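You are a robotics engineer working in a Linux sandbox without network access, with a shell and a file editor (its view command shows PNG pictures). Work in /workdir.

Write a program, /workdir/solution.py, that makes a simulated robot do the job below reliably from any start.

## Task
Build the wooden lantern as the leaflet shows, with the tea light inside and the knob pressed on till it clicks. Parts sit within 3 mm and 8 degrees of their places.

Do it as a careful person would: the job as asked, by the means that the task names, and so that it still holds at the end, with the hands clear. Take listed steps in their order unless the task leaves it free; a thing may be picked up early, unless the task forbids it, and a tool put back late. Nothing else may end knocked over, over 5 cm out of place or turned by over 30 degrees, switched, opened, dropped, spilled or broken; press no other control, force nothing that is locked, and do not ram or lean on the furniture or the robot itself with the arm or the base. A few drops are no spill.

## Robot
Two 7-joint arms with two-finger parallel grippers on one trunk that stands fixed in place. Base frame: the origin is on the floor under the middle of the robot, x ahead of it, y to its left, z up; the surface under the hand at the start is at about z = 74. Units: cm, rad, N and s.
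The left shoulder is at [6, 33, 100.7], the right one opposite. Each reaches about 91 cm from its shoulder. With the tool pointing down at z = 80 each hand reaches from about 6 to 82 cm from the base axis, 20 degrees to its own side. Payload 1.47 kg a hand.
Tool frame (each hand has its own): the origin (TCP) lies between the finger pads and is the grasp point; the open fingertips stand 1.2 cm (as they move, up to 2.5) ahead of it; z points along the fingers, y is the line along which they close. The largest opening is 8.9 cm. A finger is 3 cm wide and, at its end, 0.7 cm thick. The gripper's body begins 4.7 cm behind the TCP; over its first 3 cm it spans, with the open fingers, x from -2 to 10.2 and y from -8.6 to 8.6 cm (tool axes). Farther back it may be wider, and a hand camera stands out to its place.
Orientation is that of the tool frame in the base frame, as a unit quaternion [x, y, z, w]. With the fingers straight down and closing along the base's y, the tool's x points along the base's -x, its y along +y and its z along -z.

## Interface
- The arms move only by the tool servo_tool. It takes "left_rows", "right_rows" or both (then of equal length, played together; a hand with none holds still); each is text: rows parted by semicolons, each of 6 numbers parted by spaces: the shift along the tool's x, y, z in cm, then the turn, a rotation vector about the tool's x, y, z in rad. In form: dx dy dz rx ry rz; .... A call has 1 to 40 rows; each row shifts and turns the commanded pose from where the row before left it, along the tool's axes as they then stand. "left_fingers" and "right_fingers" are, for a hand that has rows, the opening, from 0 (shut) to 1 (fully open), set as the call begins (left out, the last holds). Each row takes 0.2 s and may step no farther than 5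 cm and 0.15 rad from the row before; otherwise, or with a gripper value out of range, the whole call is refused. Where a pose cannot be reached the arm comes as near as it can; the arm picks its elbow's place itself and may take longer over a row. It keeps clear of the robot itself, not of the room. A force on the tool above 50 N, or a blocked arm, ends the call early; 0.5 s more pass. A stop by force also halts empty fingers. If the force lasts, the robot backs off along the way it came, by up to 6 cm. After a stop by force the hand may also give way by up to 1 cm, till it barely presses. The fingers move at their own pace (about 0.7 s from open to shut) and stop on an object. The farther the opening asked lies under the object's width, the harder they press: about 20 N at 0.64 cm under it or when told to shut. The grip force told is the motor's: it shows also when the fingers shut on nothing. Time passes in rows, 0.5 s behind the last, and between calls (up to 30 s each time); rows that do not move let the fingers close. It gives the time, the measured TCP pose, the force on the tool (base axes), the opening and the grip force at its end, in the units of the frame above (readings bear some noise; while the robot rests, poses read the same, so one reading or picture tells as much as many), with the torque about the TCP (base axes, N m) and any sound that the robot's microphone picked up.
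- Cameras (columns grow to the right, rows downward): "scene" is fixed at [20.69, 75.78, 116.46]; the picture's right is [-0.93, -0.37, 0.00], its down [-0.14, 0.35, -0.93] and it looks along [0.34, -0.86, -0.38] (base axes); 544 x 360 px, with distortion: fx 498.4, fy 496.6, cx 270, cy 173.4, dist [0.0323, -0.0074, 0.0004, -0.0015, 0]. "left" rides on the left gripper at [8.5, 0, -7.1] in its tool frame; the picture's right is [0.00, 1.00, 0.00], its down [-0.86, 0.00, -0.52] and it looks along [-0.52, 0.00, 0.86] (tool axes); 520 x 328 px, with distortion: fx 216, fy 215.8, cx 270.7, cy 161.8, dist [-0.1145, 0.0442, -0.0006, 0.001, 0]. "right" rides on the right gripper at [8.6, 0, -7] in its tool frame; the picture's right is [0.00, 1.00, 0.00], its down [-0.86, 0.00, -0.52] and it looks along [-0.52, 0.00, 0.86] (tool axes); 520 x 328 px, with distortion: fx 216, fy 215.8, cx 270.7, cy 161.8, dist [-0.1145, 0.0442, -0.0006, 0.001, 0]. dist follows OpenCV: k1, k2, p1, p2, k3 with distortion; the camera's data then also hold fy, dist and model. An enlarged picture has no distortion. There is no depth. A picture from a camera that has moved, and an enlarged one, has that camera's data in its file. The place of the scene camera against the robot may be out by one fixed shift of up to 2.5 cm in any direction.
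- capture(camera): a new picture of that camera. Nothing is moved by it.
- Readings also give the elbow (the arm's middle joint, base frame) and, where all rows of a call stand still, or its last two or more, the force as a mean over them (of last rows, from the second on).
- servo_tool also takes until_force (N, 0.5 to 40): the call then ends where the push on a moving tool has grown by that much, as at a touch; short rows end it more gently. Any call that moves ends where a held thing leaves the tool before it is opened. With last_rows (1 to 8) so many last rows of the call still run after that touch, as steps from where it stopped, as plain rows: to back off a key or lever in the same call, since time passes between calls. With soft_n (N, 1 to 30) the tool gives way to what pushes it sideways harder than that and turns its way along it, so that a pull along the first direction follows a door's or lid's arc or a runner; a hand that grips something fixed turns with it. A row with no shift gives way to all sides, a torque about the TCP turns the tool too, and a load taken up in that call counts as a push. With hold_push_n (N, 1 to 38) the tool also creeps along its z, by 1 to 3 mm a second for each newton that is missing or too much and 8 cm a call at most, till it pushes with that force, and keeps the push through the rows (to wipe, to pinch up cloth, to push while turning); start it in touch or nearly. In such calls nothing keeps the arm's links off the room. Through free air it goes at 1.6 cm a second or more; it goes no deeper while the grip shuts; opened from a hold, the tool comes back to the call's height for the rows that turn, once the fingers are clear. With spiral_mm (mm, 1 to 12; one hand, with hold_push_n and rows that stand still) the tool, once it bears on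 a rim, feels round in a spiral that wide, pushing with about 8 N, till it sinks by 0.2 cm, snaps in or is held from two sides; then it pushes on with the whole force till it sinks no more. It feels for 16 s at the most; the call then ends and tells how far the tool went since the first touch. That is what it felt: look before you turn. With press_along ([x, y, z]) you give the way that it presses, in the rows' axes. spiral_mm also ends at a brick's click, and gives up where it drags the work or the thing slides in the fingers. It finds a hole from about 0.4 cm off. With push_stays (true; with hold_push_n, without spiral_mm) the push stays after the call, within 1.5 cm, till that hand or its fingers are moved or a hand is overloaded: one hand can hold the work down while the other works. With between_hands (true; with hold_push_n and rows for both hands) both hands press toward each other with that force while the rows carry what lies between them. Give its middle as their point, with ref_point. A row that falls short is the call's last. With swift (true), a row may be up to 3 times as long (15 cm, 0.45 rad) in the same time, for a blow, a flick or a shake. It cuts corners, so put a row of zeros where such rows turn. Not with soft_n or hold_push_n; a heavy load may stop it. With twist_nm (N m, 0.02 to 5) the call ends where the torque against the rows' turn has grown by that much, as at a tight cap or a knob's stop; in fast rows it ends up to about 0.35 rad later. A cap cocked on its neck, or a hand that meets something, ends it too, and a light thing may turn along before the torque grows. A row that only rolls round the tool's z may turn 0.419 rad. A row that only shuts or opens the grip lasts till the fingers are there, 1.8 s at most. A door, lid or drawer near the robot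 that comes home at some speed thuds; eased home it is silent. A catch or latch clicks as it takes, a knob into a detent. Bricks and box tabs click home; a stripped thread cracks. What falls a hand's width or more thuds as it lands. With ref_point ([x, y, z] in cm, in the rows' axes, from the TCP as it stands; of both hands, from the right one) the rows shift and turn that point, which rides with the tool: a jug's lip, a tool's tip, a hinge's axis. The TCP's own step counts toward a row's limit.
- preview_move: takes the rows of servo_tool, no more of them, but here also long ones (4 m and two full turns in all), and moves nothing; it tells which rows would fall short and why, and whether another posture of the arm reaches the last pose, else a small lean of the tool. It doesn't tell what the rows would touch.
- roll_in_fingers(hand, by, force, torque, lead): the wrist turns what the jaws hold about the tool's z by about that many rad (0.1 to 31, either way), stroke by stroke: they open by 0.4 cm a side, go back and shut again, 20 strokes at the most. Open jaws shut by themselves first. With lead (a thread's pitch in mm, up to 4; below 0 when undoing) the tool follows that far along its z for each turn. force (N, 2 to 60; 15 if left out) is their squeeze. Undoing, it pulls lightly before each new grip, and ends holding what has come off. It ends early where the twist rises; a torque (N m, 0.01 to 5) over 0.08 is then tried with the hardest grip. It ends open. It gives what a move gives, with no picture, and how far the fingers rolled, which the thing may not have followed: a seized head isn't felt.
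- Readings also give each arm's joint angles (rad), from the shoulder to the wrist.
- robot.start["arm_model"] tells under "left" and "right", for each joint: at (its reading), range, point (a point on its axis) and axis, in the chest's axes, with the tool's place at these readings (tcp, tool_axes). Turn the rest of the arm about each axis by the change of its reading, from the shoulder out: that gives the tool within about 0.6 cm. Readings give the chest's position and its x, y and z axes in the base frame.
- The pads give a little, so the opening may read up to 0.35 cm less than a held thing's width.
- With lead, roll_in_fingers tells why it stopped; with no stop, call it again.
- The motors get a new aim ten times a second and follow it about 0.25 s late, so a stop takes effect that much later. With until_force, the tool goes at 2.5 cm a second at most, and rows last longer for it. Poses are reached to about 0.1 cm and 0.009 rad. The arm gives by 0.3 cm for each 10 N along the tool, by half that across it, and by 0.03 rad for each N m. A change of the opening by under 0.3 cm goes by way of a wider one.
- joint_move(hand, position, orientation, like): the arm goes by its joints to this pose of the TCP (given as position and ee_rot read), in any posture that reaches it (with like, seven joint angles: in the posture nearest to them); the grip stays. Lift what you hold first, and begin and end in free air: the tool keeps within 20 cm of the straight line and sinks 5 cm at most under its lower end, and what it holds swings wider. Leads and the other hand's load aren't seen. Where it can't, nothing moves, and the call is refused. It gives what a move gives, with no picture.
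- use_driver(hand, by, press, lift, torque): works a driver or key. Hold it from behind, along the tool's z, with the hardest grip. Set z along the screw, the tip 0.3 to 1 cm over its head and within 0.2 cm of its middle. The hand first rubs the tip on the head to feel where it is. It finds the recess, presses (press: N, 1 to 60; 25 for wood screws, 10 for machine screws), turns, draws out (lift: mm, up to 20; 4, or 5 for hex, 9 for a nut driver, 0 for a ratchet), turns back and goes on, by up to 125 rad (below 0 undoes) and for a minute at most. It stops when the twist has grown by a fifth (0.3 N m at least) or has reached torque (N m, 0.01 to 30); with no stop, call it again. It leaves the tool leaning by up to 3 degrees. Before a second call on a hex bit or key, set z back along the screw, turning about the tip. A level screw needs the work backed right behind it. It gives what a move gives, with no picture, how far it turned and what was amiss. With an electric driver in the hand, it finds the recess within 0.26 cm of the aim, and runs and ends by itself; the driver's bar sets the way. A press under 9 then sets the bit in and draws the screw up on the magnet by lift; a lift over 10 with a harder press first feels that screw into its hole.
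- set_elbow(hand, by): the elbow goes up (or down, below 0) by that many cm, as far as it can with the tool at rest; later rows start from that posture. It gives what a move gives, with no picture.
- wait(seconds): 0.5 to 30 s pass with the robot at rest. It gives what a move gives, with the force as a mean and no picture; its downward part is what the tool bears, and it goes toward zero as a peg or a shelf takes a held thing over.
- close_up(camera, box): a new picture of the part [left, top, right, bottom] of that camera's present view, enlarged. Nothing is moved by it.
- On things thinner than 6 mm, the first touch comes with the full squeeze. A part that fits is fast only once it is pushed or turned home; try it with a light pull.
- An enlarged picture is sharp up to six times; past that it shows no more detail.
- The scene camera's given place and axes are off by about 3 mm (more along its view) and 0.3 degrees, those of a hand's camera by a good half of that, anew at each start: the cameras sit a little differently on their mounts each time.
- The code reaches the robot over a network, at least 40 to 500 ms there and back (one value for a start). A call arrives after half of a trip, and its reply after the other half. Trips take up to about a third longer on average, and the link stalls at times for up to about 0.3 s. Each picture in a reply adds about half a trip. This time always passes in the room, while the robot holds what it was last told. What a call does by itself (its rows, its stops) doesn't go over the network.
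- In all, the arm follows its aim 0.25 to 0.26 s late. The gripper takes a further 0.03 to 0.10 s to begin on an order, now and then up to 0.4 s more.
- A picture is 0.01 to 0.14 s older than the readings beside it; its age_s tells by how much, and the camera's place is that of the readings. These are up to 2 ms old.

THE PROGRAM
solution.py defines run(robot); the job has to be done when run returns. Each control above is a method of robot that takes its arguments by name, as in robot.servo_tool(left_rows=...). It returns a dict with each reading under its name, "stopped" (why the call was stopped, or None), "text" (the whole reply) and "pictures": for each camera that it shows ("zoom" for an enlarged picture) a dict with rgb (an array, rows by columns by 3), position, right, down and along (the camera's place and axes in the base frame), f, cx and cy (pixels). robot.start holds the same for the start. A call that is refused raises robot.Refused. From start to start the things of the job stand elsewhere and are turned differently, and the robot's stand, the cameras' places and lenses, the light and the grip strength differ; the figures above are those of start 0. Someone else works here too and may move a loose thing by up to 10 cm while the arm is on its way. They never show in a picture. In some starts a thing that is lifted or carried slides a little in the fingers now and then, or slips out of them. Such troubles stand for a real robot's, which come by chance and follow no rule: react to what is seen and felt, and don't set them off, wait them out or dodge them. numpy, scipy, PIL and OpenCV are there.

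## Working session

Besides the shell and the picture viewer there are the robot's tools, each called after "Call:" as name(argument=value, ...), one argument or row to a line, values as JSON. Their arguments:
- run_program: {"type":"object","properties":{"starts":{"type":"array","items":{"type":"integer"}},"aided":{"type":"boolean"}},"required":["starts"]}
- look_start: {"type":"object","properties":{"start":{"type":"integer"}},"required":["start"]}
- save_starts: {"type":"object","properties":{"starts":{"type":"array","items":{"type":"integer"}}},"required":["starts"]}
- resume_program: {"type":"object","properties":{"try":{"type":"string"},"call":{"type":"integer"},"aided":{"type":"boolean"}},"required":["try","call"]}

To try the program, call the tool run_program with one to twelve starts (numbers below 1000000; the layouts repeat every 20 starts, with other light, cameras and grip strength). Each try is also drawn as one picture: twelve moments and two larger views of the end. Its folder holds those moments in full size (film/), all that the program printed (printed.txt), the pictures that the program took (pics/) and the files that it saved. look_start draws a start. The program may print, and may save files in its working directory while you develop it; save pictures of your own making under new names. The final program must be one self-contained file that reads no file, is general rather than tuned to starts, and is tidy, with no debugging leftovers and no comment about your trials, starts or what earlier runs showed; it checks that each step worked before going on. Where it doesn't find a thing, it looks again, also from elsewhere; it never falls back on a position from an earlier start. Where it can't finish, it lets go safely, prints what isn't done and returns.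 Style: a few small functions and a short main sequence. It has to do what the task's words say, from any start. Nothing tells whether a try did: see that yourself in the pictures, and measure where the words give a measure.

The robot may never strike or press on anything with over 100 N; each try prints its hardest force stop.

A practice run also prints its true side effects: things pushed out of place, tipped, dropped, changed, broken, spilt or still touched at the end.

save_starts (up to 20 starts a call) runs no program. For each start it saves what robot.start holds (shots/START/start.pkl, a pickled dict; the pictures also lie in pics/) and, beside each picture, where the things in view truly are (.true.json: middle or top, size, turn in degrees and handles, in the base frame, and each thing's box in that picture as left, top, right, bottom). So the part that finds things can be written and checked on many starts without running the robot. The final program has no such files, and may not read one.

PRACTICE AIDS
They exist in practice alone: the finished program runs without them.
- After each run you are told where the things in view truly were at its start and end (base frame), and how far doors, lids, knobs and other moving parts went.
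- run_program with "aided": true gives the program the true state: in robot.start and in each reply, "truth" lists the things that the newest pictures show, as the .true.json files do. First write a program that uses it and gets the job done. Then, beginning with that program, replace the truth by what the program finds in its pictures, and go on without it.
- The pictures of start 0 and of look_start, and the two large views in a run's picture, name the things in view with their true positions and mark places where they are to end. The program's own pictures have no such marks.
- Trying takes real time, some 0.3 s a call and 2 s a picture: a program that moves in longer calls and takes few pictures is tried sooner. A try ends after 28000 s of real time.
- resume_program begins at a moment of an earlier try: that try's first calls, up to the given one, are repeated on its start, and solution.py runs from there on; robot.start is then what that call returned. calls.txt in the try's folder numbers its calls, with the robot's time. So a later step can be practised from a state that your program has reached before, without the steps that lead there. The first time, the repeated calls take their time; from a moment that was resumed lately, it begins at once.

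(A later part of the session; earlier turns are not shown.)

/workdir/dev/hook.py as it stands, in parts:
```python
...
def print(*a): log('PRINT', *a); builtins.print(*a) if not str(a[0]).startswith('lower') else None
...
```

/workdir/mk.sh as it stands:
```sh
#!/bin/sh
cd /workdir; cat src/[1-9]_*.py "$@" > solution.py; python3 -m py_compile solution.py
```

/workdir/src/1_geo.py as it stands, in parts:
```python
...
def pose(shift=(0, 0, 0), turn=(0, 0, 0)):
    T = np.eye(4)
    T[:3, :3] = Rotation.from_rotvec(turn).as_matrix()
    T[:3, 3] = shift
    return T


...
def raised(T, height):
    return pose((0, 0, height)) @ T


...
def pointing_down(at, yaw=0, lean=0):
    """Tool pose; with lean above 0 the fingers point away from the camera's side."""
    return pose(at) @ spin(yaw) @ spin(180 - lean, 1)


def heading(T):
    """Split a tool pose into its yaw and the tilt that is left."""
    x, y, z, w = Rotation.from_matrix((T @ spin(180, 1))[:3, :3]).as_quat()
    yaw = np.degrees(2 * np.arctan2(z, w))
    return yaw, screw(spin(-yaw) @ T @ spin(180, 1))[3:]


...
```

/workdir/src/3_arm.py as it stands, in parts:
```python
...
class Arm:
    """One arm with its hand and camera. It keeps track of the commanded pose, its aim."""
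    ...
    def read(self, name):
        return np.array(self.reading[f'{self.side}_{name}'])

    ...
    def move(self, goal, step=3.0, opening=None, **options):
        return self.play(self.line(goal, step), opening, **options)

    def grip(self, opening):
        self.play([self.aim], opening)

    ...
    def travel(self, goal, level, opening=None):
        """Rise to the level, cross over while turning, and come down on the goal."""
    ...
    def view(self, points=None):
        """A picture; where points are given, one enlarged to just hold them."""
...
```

```bash
cd /workdir; cat runs/009_start12/log.txt | cut -c1-220
```

```text
[29]  fit#0 call 10 find_rack panel l s=0.19 d=[ 0.13  0.11 -0.02] [ 0.  -0.  -0.4] at [60.12 15.91 80.05] err [-1.88 -0.09 -0.05] tyaw -90.0 ttilt 0
[29]  fit#1 call 10 find_rack post l s=0.00 d=[-0.03  0.06 -0.01] [ 0. -0. -0.] at [60.17 27.86 81.26] err [-2.33 -0.14 -0.04] tyaw -90.0 ttilt 0
[61] calibrate left [60.12 -1.66 74.85] 0.91 [ 0.01 -0.09 -0.14 -0.05 -0.01 -0.05]
[92] calibrate right [60.   -1.47 74.86] 0.79 [ 0.16  0.03 -0.08 -0.08 -0.04 -0.23]
[92] plan tea light left cost 0.1 pick yaw 140 lean 0 [ 56. 176.] put yaw 140 [ 56. 173.] q [ 0.85 -1.03 -0.56  2.16 -0.5   1.89 -0.86] cpu 0.1
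[106]  fit#2 call 40 examine tea l s=0.95 d=[-0.1  -0.26 -0.06] [ 0.1  0.8 -4.2] at [ 51.31 -11.06  76.78] err [ 0.11 -0.16 -0.02] tyaw 100.0 ttilt 0
[106] plan tea light left cost 0.1 pick yaw 136 lean 1 [ 56. 180.] put yaw 140 [ 56. 173.] q [ 1.55  0.66 -0.9   1.68  0.4   0.84  0.58] cpu 0.1
[109]  fit#3 call 42 take tea l s=0.86 d=[-0.01  0.01 -0.02] [-0.   0.  -0.3] at [ 51.31 -11.07  76.76] err [ 0.11 -0.17 -0.04] tyaw 100.0 ttilt 0
[120]  fit#4 call 48 seat_part base l s=0.92 d=[ 0.17 -0.19 -0.01] [-0. -0.  0.] at [60.16 -1.65 75.75] err [ 0.16 -0.15 -0.05] tyaw -90.0 ttilt 0
[120]  fit#5 call 48 seat_part tea l s=0.84 d=[-0.03  0.04 -0.1 ] [-0.   0.2  0. ] at [59.96 -1.42 80.31] err [ 0.16 -0.12 -0.09] tyaw 105.0 ttilt 1
[124]   stop 50 servo_tool stopped in row 8 (left hand): the force on the tool changed by as much as was asked; the commanded pose now lies on the row's line, as far along as th
[124] PRINT lower tea light 0.19999999999999996 True [ 0.05 -0.03  0.59] [-0.7  1.   0.5] 
[125]   stop 51 servo_tool stopped in row 1 (left hand): the force on the tool changed by as much as was asked; the commanded pose now lies on the row's line, as far along as th
[125] PRINT lower tea light 0.2 True [ 0.1  -0.05  0.57] [-1.  -0.2 -0.2] 
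[128]   stop 52 servo_tool stopped in row 10 (left hand): the force on the tool changed by as much as was asked; the commanded pose now lies on the row's line, as far along as t
[128] PRINT lower tea light -0.44999999999999996 True [ 0.1  -0.04  0.13] [ 0.1 -0.4  0.5] 
[130]  fit#6 call 55 seat_part tea l s=1.00 d=[-0.17 -0.01  0.12] [-0.1  0.2 -1.5] at [60.29 -1.75 78.01] err [ 0.19 -0.15  0.01] tyaw 105.0 ttilt 0
[130] plan post left cost 1.9 pick yaw 180 lean -14 [ 34. 173.] put yaw 180 [ 58. 144.] q [ 0.99  0.81 -0.62  1.34  0.47  1.14 -0.38] cpu 0.1
[138]  fit#7 call 59 examine post l s=0.92 d=[-0.05 -0.01 -0.05] [-0.  -0.  -0.3] at [52.61 27.85 81.26] err [ 0.11 -0.15 -0.04] tyaw -90.0 ttilt 0
[138] plan post left cost 1.9 pick yaw 180 lean -14 [ 34. 173.] put yaw 180 [ 58. 144.] q [ 0.76 -0.24 -0.61  2.34 -0.26  0.73  0.31] cpu 0.1
[140]  fit#8 call 61 take post l s=0.93 d=[-0.01 -0.   -0.  ] [0.  0.  0.2] at [52.61 27.85 81.25] err [ 0.11 -0.15 -0.05] tyaw -90.0 ttilt 0
[153]  fit#9 call 68 seat_part base l s=0.93 d=[ 0.03 -0.03 -0.02] [-0.   0.  -0.1] at [60.19 -1.68 75.72] err [ 0.09 -0.18 -0.08] tyaw -90.0 ttilt 0
[153]  fit#10 call 68 seat_part post l s=0.62 d=[-0.04  0.09 -0.05] [0. 0. 0.] at [64.57 -5.78 84.35] err [ 0.07 -0.08 -0.05] tyaw -90.0 ttilt 1
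[162] PRINT lower post 0.6000000000000001 False [-0.05  0.04  0.68] [ 0.1 -0.5 -0.6] 
[163] PRINT lower post 0.2 False [-0.01  0.05  0.27] [0.4 0.5 0. ] 
[166] PRINT lower post -0.75 False [ 0.05 -0.   -0.08] [-1.6  1.6  9.2] 
[169]  fit#11 call 81 seat_part post l s=0.92 d=[-0.01  0.03 -0.02] [-0.1 -0.   0.4] at [64.38 -5.91 81.86] err [ 0.08 -0.11 -0.04] tyaw -90.0 ttilt 0
[169] plan post left cost 1.1 pick yaw 180 lean -7 [ 42. 174.] put yaw 180 [ 56. 152.] q [ 0.88  0.72 -0.38  1.26  0.13  1.    0.55] cpu 0.1
[178]  fit#12 call 85 examine post l s=0.95 d=[-0.05 -0.02 -0.03] [-0.1 -0.   0.2] at [57.61 27.85 81.28] err [ 0.11 -0.15 -0.02] tyaw -90.0 ttilt 0
[178] plan post left cost 1.1 pick yaw 180 lean -7 [ 42. 174.] put yaw 180 [ 56. 152.] q [ 0.39 -0.03 -0.28  2.17 -0.05  0.72  0.14] cpu 0.1
[180]  fit#13 call 87 take post l s=0.89 d=[-0.01 -0.02  0.  ] [-0.   0.  -0.1] at [57.62 27.86 81.28] err [ 0.12 -0.14 -0.02] tyaw -90.0 ttilt 0
[191]  fit#14 call 93 seat_part base l s=0.96 d=[ 0.02 -0.06  0.  ] [ 0.2  0.  -0.1] at [60.21 -1.74 75.73] err [ 0.11 -0.14 -0.07] tyaw -90.0 ttilt 0
[191]  fit#15 call 93 seat_part post l s=0.69 d=[ 0.    0.09 -0.04] [-0.   0.2  0. ] at [64.51  2.44 84.38] err [ 0.11 -0.16 -0.12] tyaw -90.0 ttilt 0
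[197]   stop 97 servo_tool stopped in row 9 (left hand): the force on the tool changed by as much as was asked; the commanded pose now lies on the row's line, as far along as th
[197] PRINT lower post 0.6000000000000001 True [ 0.07 -0.02  0.96] [-0.6  0.8  0.8] 
[198]   stop 98 servo_tool stopped in row 2 (left hand): the force on the tool changed by as much as was asked; the commanded pose now lies on the row's line, as far along as th
[198] PRINT lower post 0.2 True [ 0.02 -0.01  0.92] [-0.1  1.5  0.6] 
[202] PRINT lower post -0.75 False [ 0.19 -0.08 -0.01] [-2.7  2.8 10.3] 
[206]  fit#16 call 102 seat_part post l s=0.93 d=[0.02 0.09 0.01] [ 0.1 -0.1 -0. ] at [64.39  2.35 81.88] err [ 0.09 -0.15 -0.02] tyaw -90.0 ttilt 0
[206] plan post left cost 0.5 pick yaw 180 lean -0 [ 50. 175.] put yaw 180 [ 57. 142.] q [ 0.64  0.61 -0.2   1.37  0.07  1.07  0.46] cpu 0.1
[214]  fit#17 call 106 examine post l s=0.95 d=[-0.04 -0.04  0.01] [-0.1 -0.   0.3] at [62.62 27.83 81.32] err [ 0.12 -0.17  0.02] tyaw -90.0 ttilt 0
[214] plan post left cost 0.5 pick yaw 180 lean -0 [ 50. 175.] put yaw 180 [ 57. 142.] q [ 0.28  0.13 -0.18  1.99  0.    0.74  0.1 ] cpu 0.1
[217]  fit#18 call 108 take post l s=0.87 d=[ 0.01 -0.04 -0.02] [-0.  -0.   0.2] at [62.62 27.87 81.3 ] err [ 0.12 -0.13  0.  ] tyaw -90.0 ttilt 0
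[230]  fit#19 call 115 seat_part base l s=0.91 d=[ 0.04 -0.05  0.  ] [0. 0. 0.] at [60.25 -1.79 75.73] err [ 0.15 -0.09 -0.07] tyaw -90.0 ttilt 0
[230]  fit#20 call 115 seat_part post l s=0.76 d=[ 0.01  0.12 -0.02] [-0.1  0.2  0. ] at [56.16 -6.2  84.65] err [ 0.16 -0.1  -0.05] tyaw -90.0 ttilt 0
[237] PRINT lower post 0.6000000000000001 False [-0.01  0.11  0.52] [ 0.3 -0.2 -0.4] 
[238] PRINT lower post 0.2 False [-0.    0.12  0.12] [-0.1  1.1 -0.3] 
[240] PRINT lower post -0.75 False [0.04 0.06 0.  ] [-1.3  2.4  9.8] 
[244]  fit#21 call 125 seat_part post l s=0.88 d=[-0.01 -0.09  0.08] [0.2 0.1 0. ] at [56.03 -5.89 81.91] err [ 0.13 -0.19  0.01] tyaw -90.0 ttilt 0
[244] plan post left cost 0.4 pick yaw 180 lean -0 [ 55. 175.] put yaw 180 [ 52. 149.] q [ 0.7   0.61 -0.05  1.33  0.03  1.2   0.65] cpu 0.1
[252]  fit#22 call 129 examine post l s=0.92 d=[-0.05 -0.01 -0.04] [-0.  -0.1 -0.1] at [67.61 27.85 81.28] err [ 0.11 -0.15 -0.02] tyaw -90.0 ttilt 0
[252] plan post left cost 0.4 pick yaw 180 lean -0 [ 55. 175.] put yaw 180 [ 52. 149.] q [ 0.22  0.29 -0.14  1.76  0.02  0.81  0.08] cpu 0.1
[255]  fit#23 call 131 take post l s=0.88 d=[-0.03 -0.    0.  ] [-0.   0.  -0.1] at [67.64 27.85 81.28] err [ 0.14 -0.15 -0.02] tyaw -90.0 ttilt 0
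[266]  fit#24 call 137 seat_part base l s=0.89 d=[0.04 0.05 0.06] [-0.1 -0.  -0.3] at [60.29 -1.74 75.79] err [ 0.19 -0.14 -0.01] tyaw -90.0 ttilt 0
[266]  fit#25 call 137 seat_part post l s=0.71 d=[ 0.   0.1 -0. ] [-0.1  0.2  0. ] at [56.09  2.51 84.57] err [ 0.09 -0.09 -0.03] tyaw -90.0 ttilt 0
[274] PRINT lower post 0.6000000000000001 False [-0.07 -0.06  0.54] [ 0.2  1.2 -0.6] 
[275] PRINT lower post 0.2 False [-0.03 -0.07  0.2 ] [-0.8 -0.1 -0.1] 
[277] PRINT lower post -0.75 False [ 0.08 -0.07 -0.06] [-3.5  1.7 10.7] 
[281]  fit#26 call 148 seat_part post l s=0.91 d=[ 0.1   0.1  -0.05] [0.1 0.  0.4] at [56.01  2.4  81.85] err [ 0.11 -0.1  -0.05] tyaw -90.0 ttilt 0
[281] plan panel right cost 16.7 pick yaw 270 lean -14 [ 57. 132.] put yaw 270 [ 57. 115.] q [ 1.3  -1.3  -0.58  2.12 -0.68  2.14 -0.51] cpu 0.2
[294]  fit#27 call 153 examine panel r s=0.94 d=[ 0.08  0.18 -0.06] [ 0.2 -0.   0.4] at [53.97 16.03 79.99] err [-0.03  0.03 -0.11] tyaw -90.0 ttilt 0
[294] plan panel right cost 18.0 pick yaw -90 lean -14 [ 57. 132.] put yaw 270 [ 57. 115.] q [ 1.28  0.71 -0.63  1.31  0.22  1.03  0.72] cpu 0.2
[300]  fit#28 call 155 take panel r s=0.97 d=[ 0.03 -0.   -0.01] [0. 0. 0.] at [53.97 16.   79.98] err [-0.03 -0.   -0.12] tyaw -90.0 ttilt 0
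[309]  fit#29 call 161 seat_part base r s=0.88 d=[-0.24  0.17 -0.  ] [ 0.1 -0.   0.5] at [60.05 -1.57 75.79] err [-0.05  0.03 -0.01] tyaw -90.0 ttilt 0
[309]  fit#30 call 161 seat_part panel r s=1.00 d=[ 0.02 -0.06  0.02] [-0.1  0.  -0.1] at [64.44 -1.85 93.73] err [-0.06  0.05 -0.07] tyaw -91.0 ttilt 0
[319] PRINT lower panel 9.95 False [ 0.02  0.11 10.03] [ 0.3 -0.1 -0.3] 
[324] PRINT lower panel 0.2 False [0.02 0.16 0.26] [0.  1.2 0.1] 
[327] PRINT lower panel -0.48 False [ 0.04  0.21 -0.08] [-0.3 -1.4  4.2] 
[331]  fit#31 call 174 seat_part panel r s=0.95 d=[0.   0.02 0.1 ] [-0.3  3.2  0.1] at [64.28 -1.87 81.97] err [-0.02 -0.47  0.07] tyaw -90.0 ttilt 0
[331] plan panel left cost 11.6 pick yaw 90 lean -7 [ 47. 106.] put yaw 180 [ 57. 143.] q [ 0.39 -0.83 -0.41  2.19 -0.3   1.73 -1.16] cpu 0.2
[344]  fit#32 call 179 examine panel l s=0.98 d=[-0.09  0.05 -0.11] [0.2 0.  0.5] at [58.09 15.83 79.94] err [ 0.09 -0.17 -0.16] tyaw -90.0 ttilt 0
[344] plan panel left cost 13.5 pick yaw 90 lean -7 [ 47. 106.] put yaw 180 [ 57. 143.] q [ 0.76  0.11 -0.42  2.09 -0.07  0.69  0.4 ] cpu 0.2
[349]  fit#33 call 181 take panel l s=0.98 d=[ 0.05  0.01 -0.  ] [-0.1  0.  -0.1] at [58.08 15.89 79.94] err [ 0.08 -0.11 -0.16] tyaw -90.0 ttilt 0
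[362]  fit#34 call 188 seat_part base l s=0.84 d=[ 0.25 -0.15 -0.02] [-0.1  0.1  0.4] at [60.3  -1.72 75.77] err [ 0.2  -0.12 -0.03] tyaw -90.0 ttilt 0
[362]  fit#35 call 188 seat_part panel l s=1.00 d=[ 0.01  0.13 -0.03] [-0.2  0.2  0. ] at [60.1  -5.79 93.76] err [ 0.1  -0.19 -0.04] tyaw 0.0 ttilt 0
[374] PRINT lower panel 9.95 False [0.01 0.08 9.92] [ 0.3 -0.3 -0.1] 
[380] PRINT lower panel 0.2 False [-0.12  0.16  0.11] [-0.6 -1.2 -0.7] 
[382]   stop 201 servo_tool stopped in row 7 (left hand): the force on the tool changed by as much as was asked; the commanded pose now lies on the row's line, as far along as th
[382] PRINT lower panel -0.48 True [-0.01  0.1  -0.03] [ 0.4 -0.6  0.1] 
[385]  fit#36 call 204 seat_part panel l s=0.98 d=[-0.03 -0.14 -0.11] [0.  0.9 0. ] at [60.27 -5.78 81.73] err [ 0.17 -0.18 -0.17] tyaw 0.0 ttilt 0
[385] plan panel left cost 7.6 pick yaw 90 lean 0 [ 52. 107.] put yaw 180 [ 56. 150.] q [ 0.98  0.71 -0.52  1.25  0.28  1.17  0.5 ] cpu 0.2
[393]  fit#37 call 208 examine panel l s=0.97 d=[-0.09  0.01 -0.15] [0.1 0.  0.5] at [62.12 15.81 79.91] err [ 0.12 -0.19 -0.19] tyaw -90.0 ttilt 0
[393] plan panel left cost 9.9 pick yaw 90 lean -0 [ 52. 107.] put yaw 180 [ 56. 150.] q [ 0.87  0.26 -0.59  1.94  0.09  0.72  0.25] cpu 0.2
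[398]  fit#38 call 210 take panel l s=1.00 d=[ 0.07  0.   -0.  ] [-0.   0.  -0.1] at [62.11 15.88 79.91] err [ 0.11 -0.12 -0.19] tyaw -90.0 ttilt 0
[413]  fit#39 call 220 seat_part base l s=0.82 d=[-0.02  0.06 -0.03] [-0.1  0.   0.1] at [60.29 -1.66 75.74] err [ 0.19 -0.16 -0.06] tyaw -90.0 ttilt 0
[413]  fit#40 call 220 seat_part panel l s=0.95 d=[-0.02  0.11 -0.03] [-0.1 -0.   0.1] at [60.26  2.23 93.89] err [ 0.06 -0.07 -0.21] tyaw 0.0 ttilt 0
[421] PRINT lower panel 9.95 False [0.01 0.02 9.92] [1.  0.6 0.3] 
[427] PRINT lower panel 0.2 False [ 0.02 -0.04  0.12] [-1.1 -0.3  0.2] 
[429]   stop 228 servo_tool stopped in row 7 (left hand): the force on the tool changed by as much as was asked; the commanded pose now lies on the row's line, as far along as th
[429] PRINT lower panel -0.48 True [ 0.03 -0.07 -0.12] [0.2 0.1 0.7] 
[432]  fit#41 call 231 seat_part panel l s=0.97 d=[-0.08 -0.   -0.24] [-0.4  1.1 -0. ] at [60.22  2.51 81.57] err [ 0.02 -0.09 -0.33] tyaw 0.0 ttilt 0
[432] plan panel left cost 3.0 pick yaw 90 lean 0 [ 56. 106.] put yaw 90 [ 54. 125.] q [ 0.9   0.61 -0.54  1.4   0.32  1.22  0.34] cpu 0.2
[441]  fit#42 call 235 examine panel l s=0.98 d=[-0.05  0.02 -0.14] [-0.   0.1  0.5] at [66.1  15.83 79.91] err [ 0.1  -0.17 -0.19] tyaw -90.0 ttilt 0
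[441] plan panel left cost 3.0 pick yaw 90 lean -0 [ 56. 106.] put yaw 90 [ 54. 125.] q [ 0.84  0.41 -0.62  1.76  0.22  0.77  0.16] cpu 0.2
[446]  fit#43 call 237 take panel l s=0.99 d=[ 0.03 -0.02 -0.  ] [-0.   0.  -0.2] at [66.11 15.85 79.91] err [ 0.11 -0.15 -0.19] tyaw -90.0 ttilt 0
[456]  fit#44 call 243 seat_part base l s=0.82 d=[ 0.01 -0.04 -0.01] [-0.1 -0.1 -0.5] at [60.3  -1.7  75.73] err [ 0.2  -0.2  -0.07] tyaw -90.0 ttilt 0
[456]  fit#45 call 243 seat_part panel l s=0.98 d=[-0.01 -0.1  -0.01] [ 0.1  0.  -0.1] at [56.01 -1.78 93.71] err [ 0.11 -0.18 -0.19] tyaw -90.0 ttilt 0
[460] PRINT lower panel 9.95 False [0.04 0.06 9.87] [-0.6  0.6 -0.3] 
[465] PRINT lower panel 0.2 False [ 0.01 -0.01  0.21] [ 0.1  0.  -0.5] 
[468]   stop 247 servo_tool stopped in row 7 (left hand): the force on the tool changed by as much as was asked; the commanded pose now lies on the row's line, as far along as th
[468] PRINT lower panel -0.48 True [ 0.04  0.04 -0.06] [-0.4  0.6  1.2] 
[471]  fit#46 call 250 seat_part panel l s=0.97 d=[-0.   -0.   -0.13] [ 0.2  2.  -0.2] at [56.1  -1.51 81.66] err [ 0.1  -0.01 -0.24] tyaw -90.0 ttilt 0
[471] plan frame right cost 0.4 pick yaw 180 lean 0 [ 55. 168.] put yaw 180 [ 55. 153.] q [ 0.36 -0.83 -0.39  2.2  -0.29  1.72 -1.18] cpu 0.1
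[485]  fit#47 call 255 examine frame r s=0.79 d=[-0.21  0.03 -0.05] [-0.1 -0.1 -1.1] at [ 66.79 -15.77  75.45] err [-0.01  0.03 -0.05] tyaw -91.0 ttilt 0
[485] plan frame right cost 0.4 pick yaw 179 lean -0 [ 54. 167.] put yaw 180 [ 55. 153.] q [ 0.8   0.52 -0.58  1.78  0.31  0.66  0.1 ] cpu 0.1
[488]  fit#48 call 257 take frame r s=0.81 d=[ 0.01 -0.02  0.03] [-0.1  0.1  0. ] at [ 66.78 -15.75  75.48] err [-0.02  0.05 -0.02] tyaw -91.0 ttilt 0
[498]  fit#49 call 265 seat_part base r s=0.89 d=[-0.14  0.21  0.01] [0. 0. 0.] at [60.16 -1.49 75.73] err [ 0.06  0.01 -0.07] tyaw -90.0 ttilt 0
[498]  fit#50 call 265 seat_part frame r s=0.88 d=[ 0.04 -0.04 -0.05] [-0.   0.2  0.1] at [60.29 -1.63 90.4 ] err [-0.01  0.07  0.  ] tyaw -90.0 ttilt 0
[502] PRINT lower frame 0.6000000000000001 False [ 0.01 -0.04  0.6 ] [-0.3  0.  -0.4] 
[503] PRINT lower frame 0.2 False [0.01 0.04 0.16] [-0.2  0.5 -0.8] 
[506] PRINT lower frame -0.75 False [0.14 0.03 0.14] [-1.3  1.1 10.8] 
[510]  fit#51 call 272 seat_part frame r s=0.88 d=[-0.08 -0.04  0.11] [-0.1  0.1  0.1] at [60.2  -1.44 87.79] err [ 0.    0.06 -0.01] tyaw -90.0 ttilt 0
[510] plan roof right cost 0.7 pick yaw 200 lean 0 [ 51. 149.] put yaw 180 [ 58. 150.] q [ 0.83  0.53 -0.5   1.44  0.26  1.24  0.31] cpu 0.0
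[518]  fit#52 call 276 examine roof r s=0.97 d=[-0.31 -0.78 -0.85] [ 0.6 -0.2  1.7] at [ 62.98 -44.65  77.13] err [-0.02  0.05  0.03] tyaw 112.0 ttilt 0
[518] plan roof right cost 0.7 pick yaw 202 lean -0 [ 51. 146.] put yaw 180 [ 58. 150.] q [ 0.39  0.26 -0.63  1.98  0.34  0.69 -0.43] cpu 0.0
[521]  fit#53 call 278 take roof r s=0.99 d=[ 0.05 -0.03 -0.01] [0.  0.  0.1] at [ 62.92 -44.64  77.11] err [-0.08  0.06  0.01] tyaw 112.0 ttilt 0
[532]  fit#54 call 284 seat_part base r s=0.90 d=[0.04 0.03 0.01] [0.  0.  0.1] at [60.2  -1.45 75.74] err [ 0.1   0.05 -0.06] tyaw -90.0 ttilt 0
[532]  fit#55 call 284 seat_part roof r s=0.89 d=[ 0.07 -0.02  0.01] [-0.3  0.1  0.1] at [60.21 -1.45 92.83] err [0.01 0.05 0.03] tyaw 90.0 ttilt 1
[538] PRINT lower roof 0.25 False [0.08 0.06 0.29] [-0.5 -0.4 -1.5] 
[539] PRINT lower roof 0.2 False [0.09 0.05 0.27] [-0.1  0.  -1.3] 
[542]   stop 291 servo_tool stopped in row 8 (right hand): the force on the tool changed by as much as was asked; the commanded pose now lies on the row's line, as far along as t
[542] PRINT lower roof -0.54 True [0.14 0.06 0.05] [ 0.6 -0.5  0.6] 
[545]  fit#56 call 294 seat_part roof r s=1.00 d=[-0.08 -0.1   0.12] [-0.1 -0.2  0.1] at [60.25 -1.34 90.75] err [-0.05  0.06  0.05] tyaw 90.0 ttilt 0
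[545] plan knob right cost 2.3 pick yaw 100 lean 7 [48. 83.] put yaw 160 [ 61. 130.] q [ 0.81  0.59 -0.45  1.19  0.25  1.41  0.39] cpu 1.0
[555]  fit#57 call 298 examine knob r s=1.00 d=[-0.08  0.23 -0.1 ] [ 0.5 -0.5  0.2] at [ 58.11 -13.18  76.1 ] err [ 0.01  0.02 -0.1 ] tyaw 163.0 ttilt 0
[555] plan knob right cost 2.3 pick yaw 100 lean 7 [47. 83.] put yaw 160 [ 61. 130.] q [ 0.69  0.19 -0.33  2.   -0.07  0.71  0.43] cpu 1.1
[562]  fit#58 call 300 take knob r s=1.00 d=[0.02 0.02 0.03] [0.  0.  0.5] at [ 58.08 -13.16  76.13] err [-0.02  0.04 -0.07] tyaw 163.0 ttilt 0
[576]  fit#59 call 310 seat_part base r s=0.94 d=[0.01 0.01 0.  ] [-0.1  0.2  0. ] at [60.21 -1.44 75.74] err [ 0.11  0.06 -0.06] tyaw -90.0 ttilt 0
[576]  fit#60 call 310 seat_part knob r s=0.91 d=[-0.09 -0.02 -0.07] [ 0.  -0.6  0. ] at [60.11 -1.28 96.57] err [-0.09  0.02 -0.03] tyaw -138.0 ttilt 1
[583] PRINT lower knob 0.5 False [-0.09 -0.05  0.51] [ 0.1  0.5 -0.7] 
[584] PRINT lower knob 0.2 False [-0.12  0.02  0.16] [ 0.7 -0.3  0.4] 
[587]   SOUND ['heard: snap'] []
[587] PRINT lower knob -1.05 False [ 0.04  0.01 -0.16] [-2.7 -1.7 12.1] 
[591]  fit#61 call 321 seat_part knob r s=1.00 d=[-0.05  0.03  0.12] [-0.3 -1.5 -0. ] at [60.31 -1.44 94.15] err [0.01 0.06 0.05] tyaw -138.0 ttilt 0
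[595] end real 529 cpu 23
```

View /workdir/runs/009_start12/film.png

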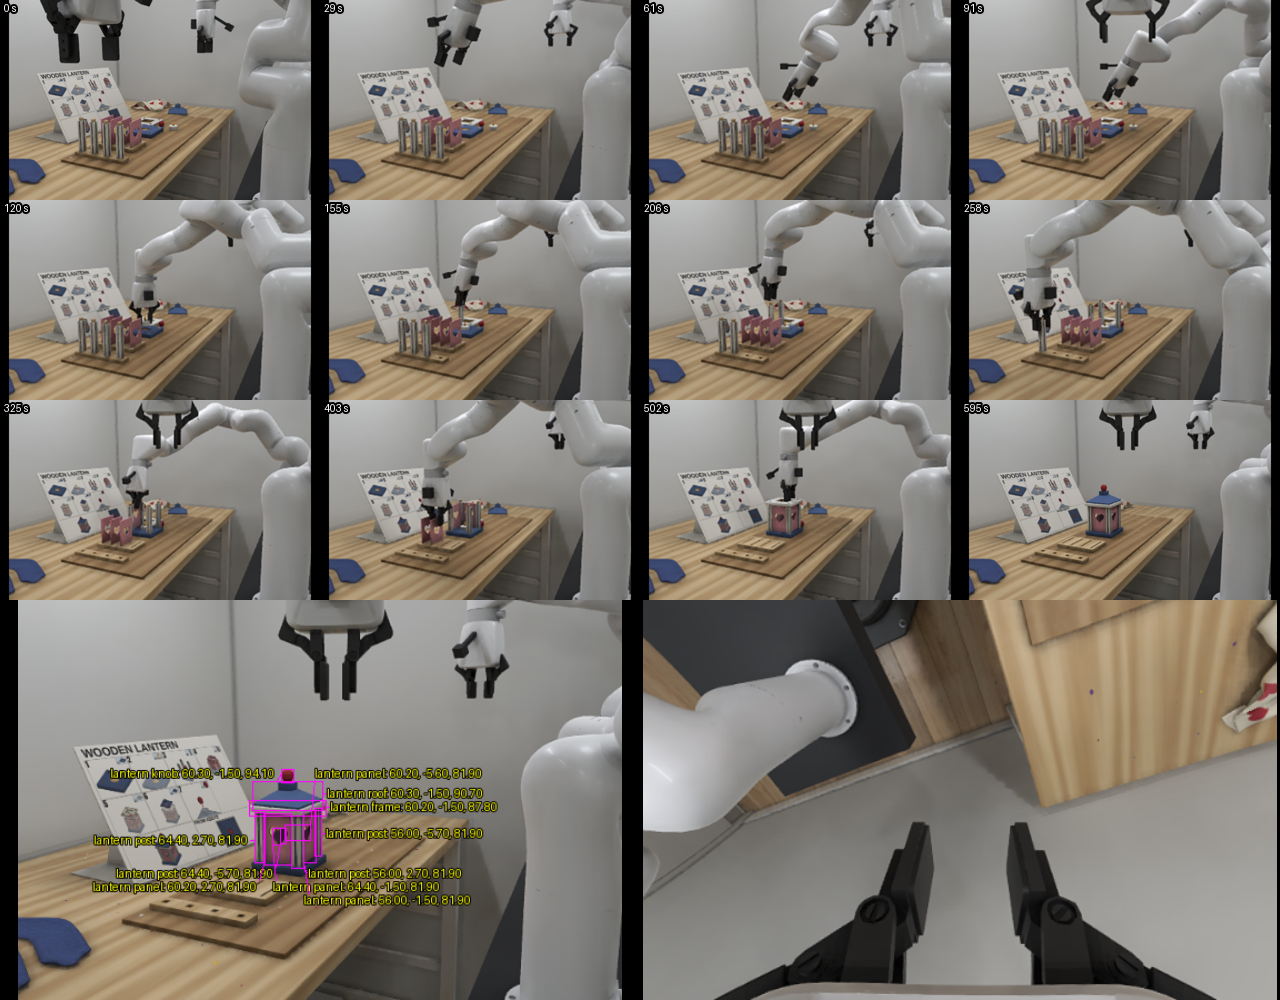

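```bash
cd /workdir && for s in 0 8 11; do echo == $s; grep -v '^ \|Traceback' runs/009_start$s/log.txt | cut -c1-200; tail -5 runs/009_start$s/calls.txt | cut -c1-200; done; ls runs/009_start0 runs/009_start0/film
```

```text
== 0
[23]  fit#0 call 10 find_rack panel l s=0.17 d=[-0.08 -0.12  0.  ] [ 0.  -0.1 -0.2] at [50.32 21.08 80.08] err [-1.68  0.08 -0.02] tyaw -90.0 ttilt 0
[23]  fit#1 call 10 find_rack post l s=0.00 d=[-0.12  0.16 -0.  ] [0. 0. 0.] at [50.28 33.16 81.27] err [-2.22  0.16 -0.03] tyaw -90.0 ttilt 0
[55] calibrate left [50.16  3.57 74.82] 0.85 [-0.08  0.15  0.28  0.02  0.08  0.02]
[85] calibrate right [49.99  3.45 74.9 ] 0.81 [-0.08  0.25 -0.34 -0.16  0.05  0.17]
[85] plan tea light left cost 0.2 pick yaw 140 lean 0 [ 26. 169.] put yaw 140 [ 45. 174.] q [ 1.23 -1.25 -0.59  2.13 -0.66  2.1  -0.57] cpu 0.2
[91]   stop 36 servo_tool stopped in row 15 (right hand): the arm was blocked (forearm on something outside); the commanded pose is now the measured one
<run_path>.Trouble: the right arm was stopped on its way: stopped in row 15 (right hand): the arm was blocked (forearm on something outside); the commanded pose is now the measured one

[91] end real 69 cpu 9
32 81.5 s servo_tool
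33 81.5 s close_up
34 85.4 s servo_tool
35 85.5 s close_up
36 90.9 s servo_tool
== 8
[24]  fit#0 call 10 find_rack panel l s=0.54 d=[ 0.03  0.15 -0.04] [-0.   0.1  1.8] at [55.04  1.15 80.03] err [-1.96  0.15 -0.07] tyaw -90.0 ttilt 0
[24]  fit#1 call 10 find_rack post l s=0.54 d=[-0.06  0.05 -0.03] [-0.   0.   0.6] at [54.94 13.25 81.25] err [ 2.44  0.25 -0.05] tyaw -90.0 ttilt 0
[62] calibrate left [ 55.12 -16.56  74.79] 0.89 [ 0.1  -0.1  -0.23 -0.13  0.15  0.19]
[95] calibrate right [ 54.92 -16.44  74.92] 0.88 [-0.01 -0.08 -0.13 -0.14  0.04  0.24]
[95] plan tea light right cost 0.1 pick yaw 200 lean 0 [ 55. 176.] put yaw 200 [ 44. 179.] q [ 2.34  0.29 -1.92  2.56  0.15  0.2   0.34] cpu 0.1
[105]  fit#2 call 39 examine tea r s=0.97 d=[-0.1  -0.27  0.05] [ 0.3  0.1 -1.6] at [ 65.71 -16.68  76.89] err [-0.09  0.02  0.09] tyaw 56.0 ttilt 0
[105] plan tea light right cost 0.1 pick yaw 198 lean 0 [ 54. 177.] put yaw 200 [ 44. 179.] q [ 2.74 -0.52 -2.34  1.8  -0.65  0.78  0.71] cpu 0.1
[108]  fit#3 call 41 take tea r s=0.71 d=[-0.02  0.    0.02] [ 0.   0.  -0.1] at [ 65.72 -16.67  76.91] err [-0.08  0.03  0.11] tyaw 56.0 ttilt 0
[119]  fit#4 call 48 seat_part base r s=0.93 d=[0.03 0.   0.03] [ 0.  0. -0.] at [ 54.96 -16.44  75.85] err [-0.04  0.06  0.05] tyaw -90.0 ttilt 0
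[119]  fit#5 call 48 seat_part tea r s=0.97 d=[-0.01 -0.02 -0.05] [0.  0.1 0. ] at [ 54.95 -16.38  80.02] err [-0.05  0.02  0.12] tyaw 58.0 ttilt 1
[123] PRINT lower tea light 0.19999999999999996 False [ 0.08 -0.07  0.21] [-0.7  0.   0.5] 
[124] PRINT lower tea light 0.2 False [ 0.07 -0.07  0.22] [-0.9 -0.6 -0.5] 
[125]   stop 52 servo_tool stopped in row 2 (right hand): the force on the tool changed by as much as was asked; the commanded pose now lies on the row's line, as far along as t
[125] PRINT lower tea light -0.44999999999999996 True [ 0.07 -0.05  0.16] [-1.   0.1  0.3] 
[128]  fit#6 call 55 seat_part tea r s=1.00 d=[-0.1   0.01  0.17] [-0.   0.5  0. ] at [ 55.05 -16.42  78.16] err [-0.05  0.08  0.16] tyaw 58.0 ttilt 0
[128] plan post right cost 0.7 pick yaw 181 lean 0 [ 55. 133.] put yaw 180 [ 48. 167.] q [ 2.56 -0.49 -2.14  2.   -0.52  0.93  0.34] cpu 0.0
[135]  fit#7 call 59 examine post r s=0.96 d=[-0.1  -0.09 -0.17] [ 0.2 -0.3 -1.4] at [47.31 13.06 81.13] err [-0.19  0.06 -0.17] tyaw -90.0 ttilt 0
[135] plan post right cost 0.7 pick yaw 179 lean -0 [ 55. 131.] put yaw 180 [ 48. 167.] q [ 3.06 -1.04 -1.55  1.58 -1.29  1.54  1.4 ] cpu 0.0
[137]  fit#8 call 61 take post r s=0.98 d=[-0.04  0.02  0.02] [0.1 0.  0.6] at [47.36 13.05 81.15] err [-0.14  0.05 -0.15] tyaw -90.0 ttilt 0
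<run_path>.Trouble: the fingers did not close on the post

[150] end real 113 cpu 10
69 145.4 s servo_tool
70 146.4 s servo_tool
71 147.3 s servo_tool
72 148.4 s servo_tool
73 149.7 s servo_tool
== 11
[27]  fit#0 call 10 find_rack panel l s=0.63 d=[-0.04  0.11 -0.01] [-0.   0.   0.9] at [59.96  1.31 80.06] err [ 1.96  0.31 -0.04] tyaw -90.0 ttilt 0
[27]  fit#1 call 10 find_rack post l s=0.59 d=[-0.05  0.09  0.  ] [ 0.  -0.   0.1] at [59.95 13.29 81.28] err [ 2.45  0.29 -0.02] tyaw -90.0 ttilt 0
[72] calibrate left [ 60.02 -16.36  74.9 ] 0.87 [ 0.05 -0.07 -0.21 -0.08  0.01  0.09]
[107] calibrate right [ 60.1  -16.56  74.88] 0.84 [ 0.25 -0.13 -0.15  0.08  0.11  0.13]
[107] plan tea light right cost 0.0 pick yaw 180 lean 0 [ 42. 180.] put yaw 200 [ 49. 177.] q [ 2.25 -0.12 -1.93  2.33 -0.87  0.35  1.05] cpu 0.1
[118]  fit#2 call 39 examine tea r s=0.98 d=[ 0.08 -0.53 -0.  ] [0.2 0.4 4.3] at [ 55.29 -33.33  76.84] err [ 0.09 -0.03  0.04] tyaw -108.0 ttilt 0
[118] plan tea light right cost 0.2 pick yaw 164 lean 0 [ 42. 165.] put yaw 200 [ 49. 177.] q [ 2.31  0.02 -2.3   2.37  0.03  0.5  -0.02] cpu 0.1
[122]  fit#3 call 41 take tea r s=0.94 d=[ 0.02  0.02 -0.03] [-0.   0.  -0.2] at [ 55.27 -33.35  76.81] err [ 0.07 -0.05  0.01] tyaw -108.0 ttilt 0
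[134]  fit#4 call 47 seat_part base r s=0.93 d=[ 0.01  0.05 -0.04] [0. 0. 0.] at [ 60.1  -16.51  75.74] err [ 0.1  -0.01 -0.06] tyaw -90.0 ttilt 0
[134]  fit#5 call 47 seat_part tea r s=0.88 d=[0.01 0.05 0.01] [-0.   0.6  0. ] at [ 60.27 -16.53  80.1 ] err [ 0.07 -0.03  0.  ] tyaw -72.0 ttilt 1
[141] PRINT lower tea light 0.19999999999999996 False [-0.04 -0.08  0.24] [ 0.3  0.5 -0.5] 
[143]   stop 52 servo_tool stopped in row 6 (right hand): the force on the tool changed by as much as was asked; the commanded pose now lies on the row's line, as far along as t
[143] PRINT lower tea light -0.44999999999999996 True [ 0.01 -0.06  0.15] [0.  0.5 0.3] 
[146]  fit#6 call 55 seat_part tea r s=0.99 d=[0.01 0.08 0.17] [-0.1  0.2  0.1] at [ 60.11 -16.59  78.05] err [ 0.11 -0.09  0.05] tyaw -72.0 ttilt 0
[146] plan post right cost 1.4 pick yaw 180 lean -7 [ 57. 134.] put yaw 180 [ 50. 168.] q [ 2.72 -0.62 -2.27  1.76 -0.55  1.03  0.3 ] cpu 0.1
[154]  fit#7 call 59 examine post r s=0.93 d=[ 0.14 -0.35 -0.05] [-0.2 -0.1 -0.2] at [52.59 12.95 81.28] err [ 0.09 -0.05 -0.02] tyaw -90.0 ttilt 0
[154] plan post right cost 1.4 pick yaw 180 lean -7 [ 56. 134.] put yaw 180 [ 50. 168.] q [ 3.06 -1.06 -1.62  1.44 -1.24  1.45  0.88] cpu 0.1
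[156]  fit#8 call 61 take post r s=0.95 d=[ 0.02 -0.02 -0.01] [-0.1 -0.   0.3] at [52.57 12.96 81.27] err [ 0.07 -0.04 -0.03] tyaw -90.0 ttilt 0
<run_path>.Trouble: the fingers did not close on the post

[170] end real 126 cpu 10
69 165.3 s servo_tool
70 166.4 s servo_tool
71 167.4 s servo_tool
72 168.5 s servo_tool
73 170.0 s servo_tool
runs/009_start0:
calls.txt
film
film.png
fits.pkl
log.txt
pics
printed.txt
solution.py

runs/009_start0/film:
00_0s.png
01_10s.png
02_16s.png
03_33s.png
04_42s.png
05_47s.png
06_55s.png
07_64s.png
08_73s.png
09_85s.png
10_91s.png
11_91s.png
```

View /workdir/runs/009_start0/film.png

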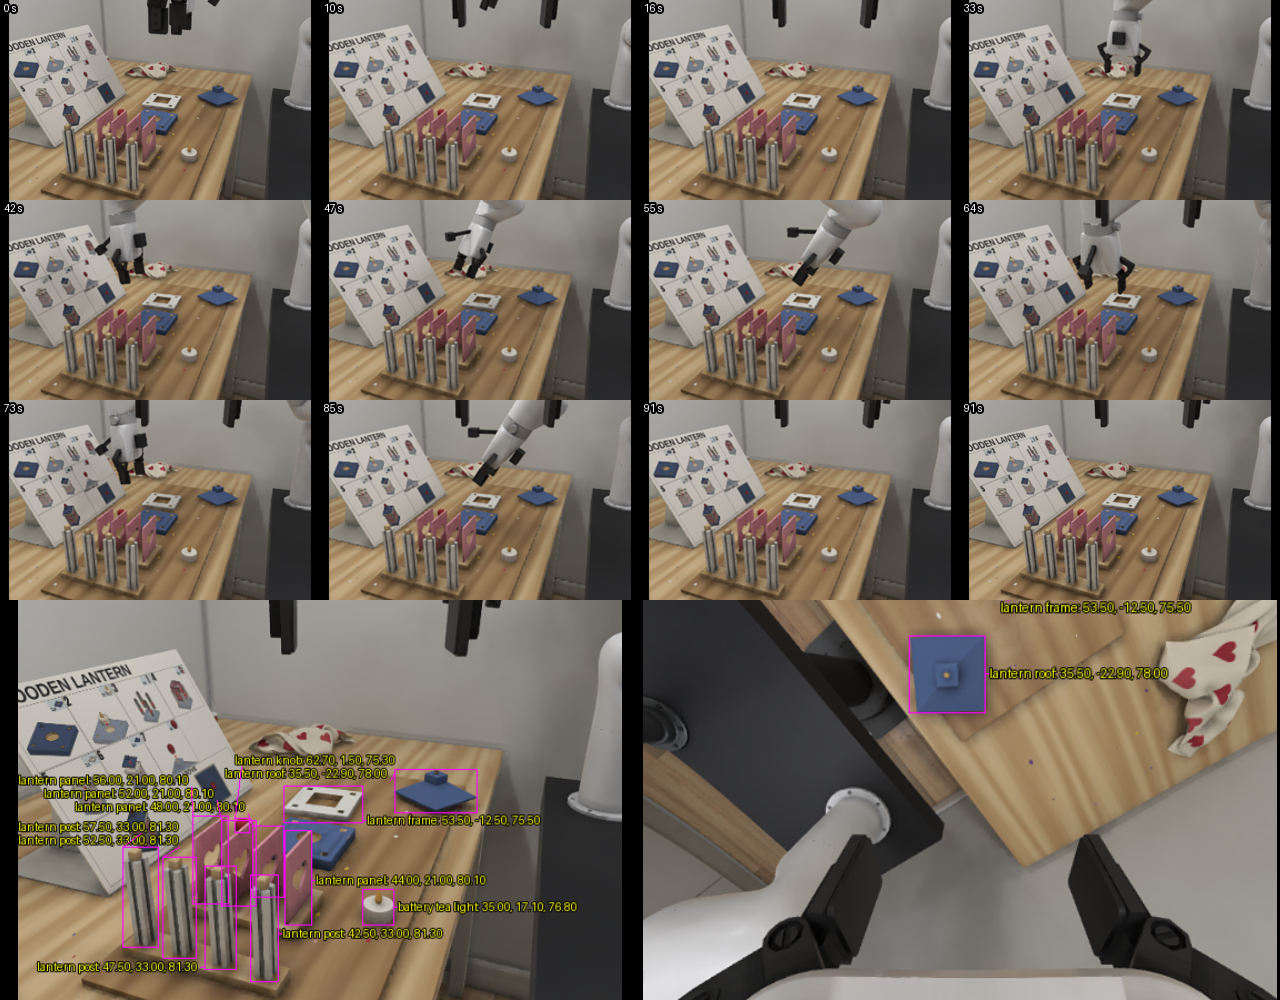

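```bash
cd /workdir && cat > dev/x1.py <<'E'

def run(robot):
    np.set_printoptions(precision=2,suppress=True,linewidth=200)
    f=open('log.txt','w')
    def p(*a): print(*a,file=f,flush=True)
    p(robot.start['text']); p([k for k in robot.start]); p(robot.start['arm_model']['right']['range'])
    a=Arm(robot,'right')
    def note(t): p(t,a.reading['time_s'],a.pose[:3,3],round(heading(a.pose)[0]),a.read('joint angles'),a.read('elbow'),a.opening,a.reading['stopped'])
    note('start'); a.view()
    a.grip(4); a.move(raised(a.aim,18)); note('up')
    def reset():
        T=a.aim; q=a.read('joint angles'); b=np.arctan2(*(T[1::-1, 3] - 24.7 * T[1::-1, 2] - a.shoulder[1::-1]))
        like=[-a.sign*b,0,0,q[3],0,q[5],q[6]]
        a.reading=robot.joint_move(hand=a.side,position=list(T[:3,3]),orientation=list(Rotation.from_matrix(T[:3,:3]).as_quat()),like=[float(v) for v in like]); note('reset'); p(a.reading['text'])
        a.move(a.aim); note('still')
    reset()
    for yaw in (270,180,90,180,270,180):
        a.travel(pointing_down((45,-20,100),yaw,0),100); note(yaw)
        a.travel(pointing_down((60,-5,100),yaw,0),100); note(yaw)
    a.reading=robot.set_elbow(hand='right',by=20); note('elbow')
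    reset()
E
./mk.sh dev/x1.py
```

```text
(no output)
```

Call:
resume_program(
  try="009_start8",
  call=73,
)

```text
start 8: the program ran to its end; ended at 197 s after 20 calls; force stops 0; side effects: none; picture: runs/010_start8/film.png
truly, at the start (base frame, cm): battery tea light middle [65.8, -16.7, 76.8], turned 56.0 degrees; lantern post middle [47.5, 13.0, 81.3], turned -90.0 degrees; lantern post middle [52.5, 13.0, 81.3], turned -90.0 degrees; lantern post middle [57.5, 13.0, 81.3], turned -90.0 degrees; lantern post middle [62.5, 13.0, 81.3], turned -90.0 degrees; lantern panel middle [49.0, 1.0, 80.1], turned -90.0 degrees; lantern panel middle [53.0, 1.0, 80.1], turned -90.0 degrees; lantern panel middle [57.0, 1.0, 80.1], turned -90.0 degrees; lantern panel middle [61.0, 1.0, 80.1], turned -90.0 degrees; lantern frame middle [38.0, -19.1, 75.5], turned -85.0 degrees; lantern roof middle [52.9, -51.4, 78.0], turned 158.0 degrees; lantern knob middle [77.6, -51.0, 75.3], turned 36.0 degrees; lantern base middle [55.0, -16.5, 75.8], turned -90.0 degrees; lantern project board middle [51.0, -16.5, 75.1], turned -90.0 degrees
truly, at the end (base frame, cm): battery tea light middle [55.1, -16.5, 78.0], turned 58.0 degrees; lantern post middle [47.5, 13.0, 81.3], turned -90.0 degrees; lantern post middle [52.5, 13.0, 81.3], turned -90.0 degrees; lantern post middle [57.5, 13.0, 81.3], turned -90.0 degrees; lantern post middle [62.5, 13.0, 81.3], turned -90.0 degrees; lantern panel middle [49.0, 1.0, 80.1], turned -90.0 degrees; lantern panel middle [53.0, 1.0, 80.1], turned -90.0 degrees; lantern panel middle [57.0, 1.0, 80.1], turned -90.0 degrees; lantern panel middle [61.0, 1.0, 80.1], turned -90.0 degrees; lantern frame middle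 [38.0, -19.1, 75.5], turned -85.0 degrees; lantern roof middle [52.9, -51.4, 78.0], turned 158.0 degrees; lantern knob middle [77.6, -51.0, 75.3], turned 36.0 degrees; lantern base middle [55.0, -16.5, 75.8], turned -90.0 degrees; lantern project board middle [51.0, -16.5, 75.1], turned -90.0 degrees; lantern leaflet middle [84.4, -21.7, 87.3], turned -90.0 degrees
```

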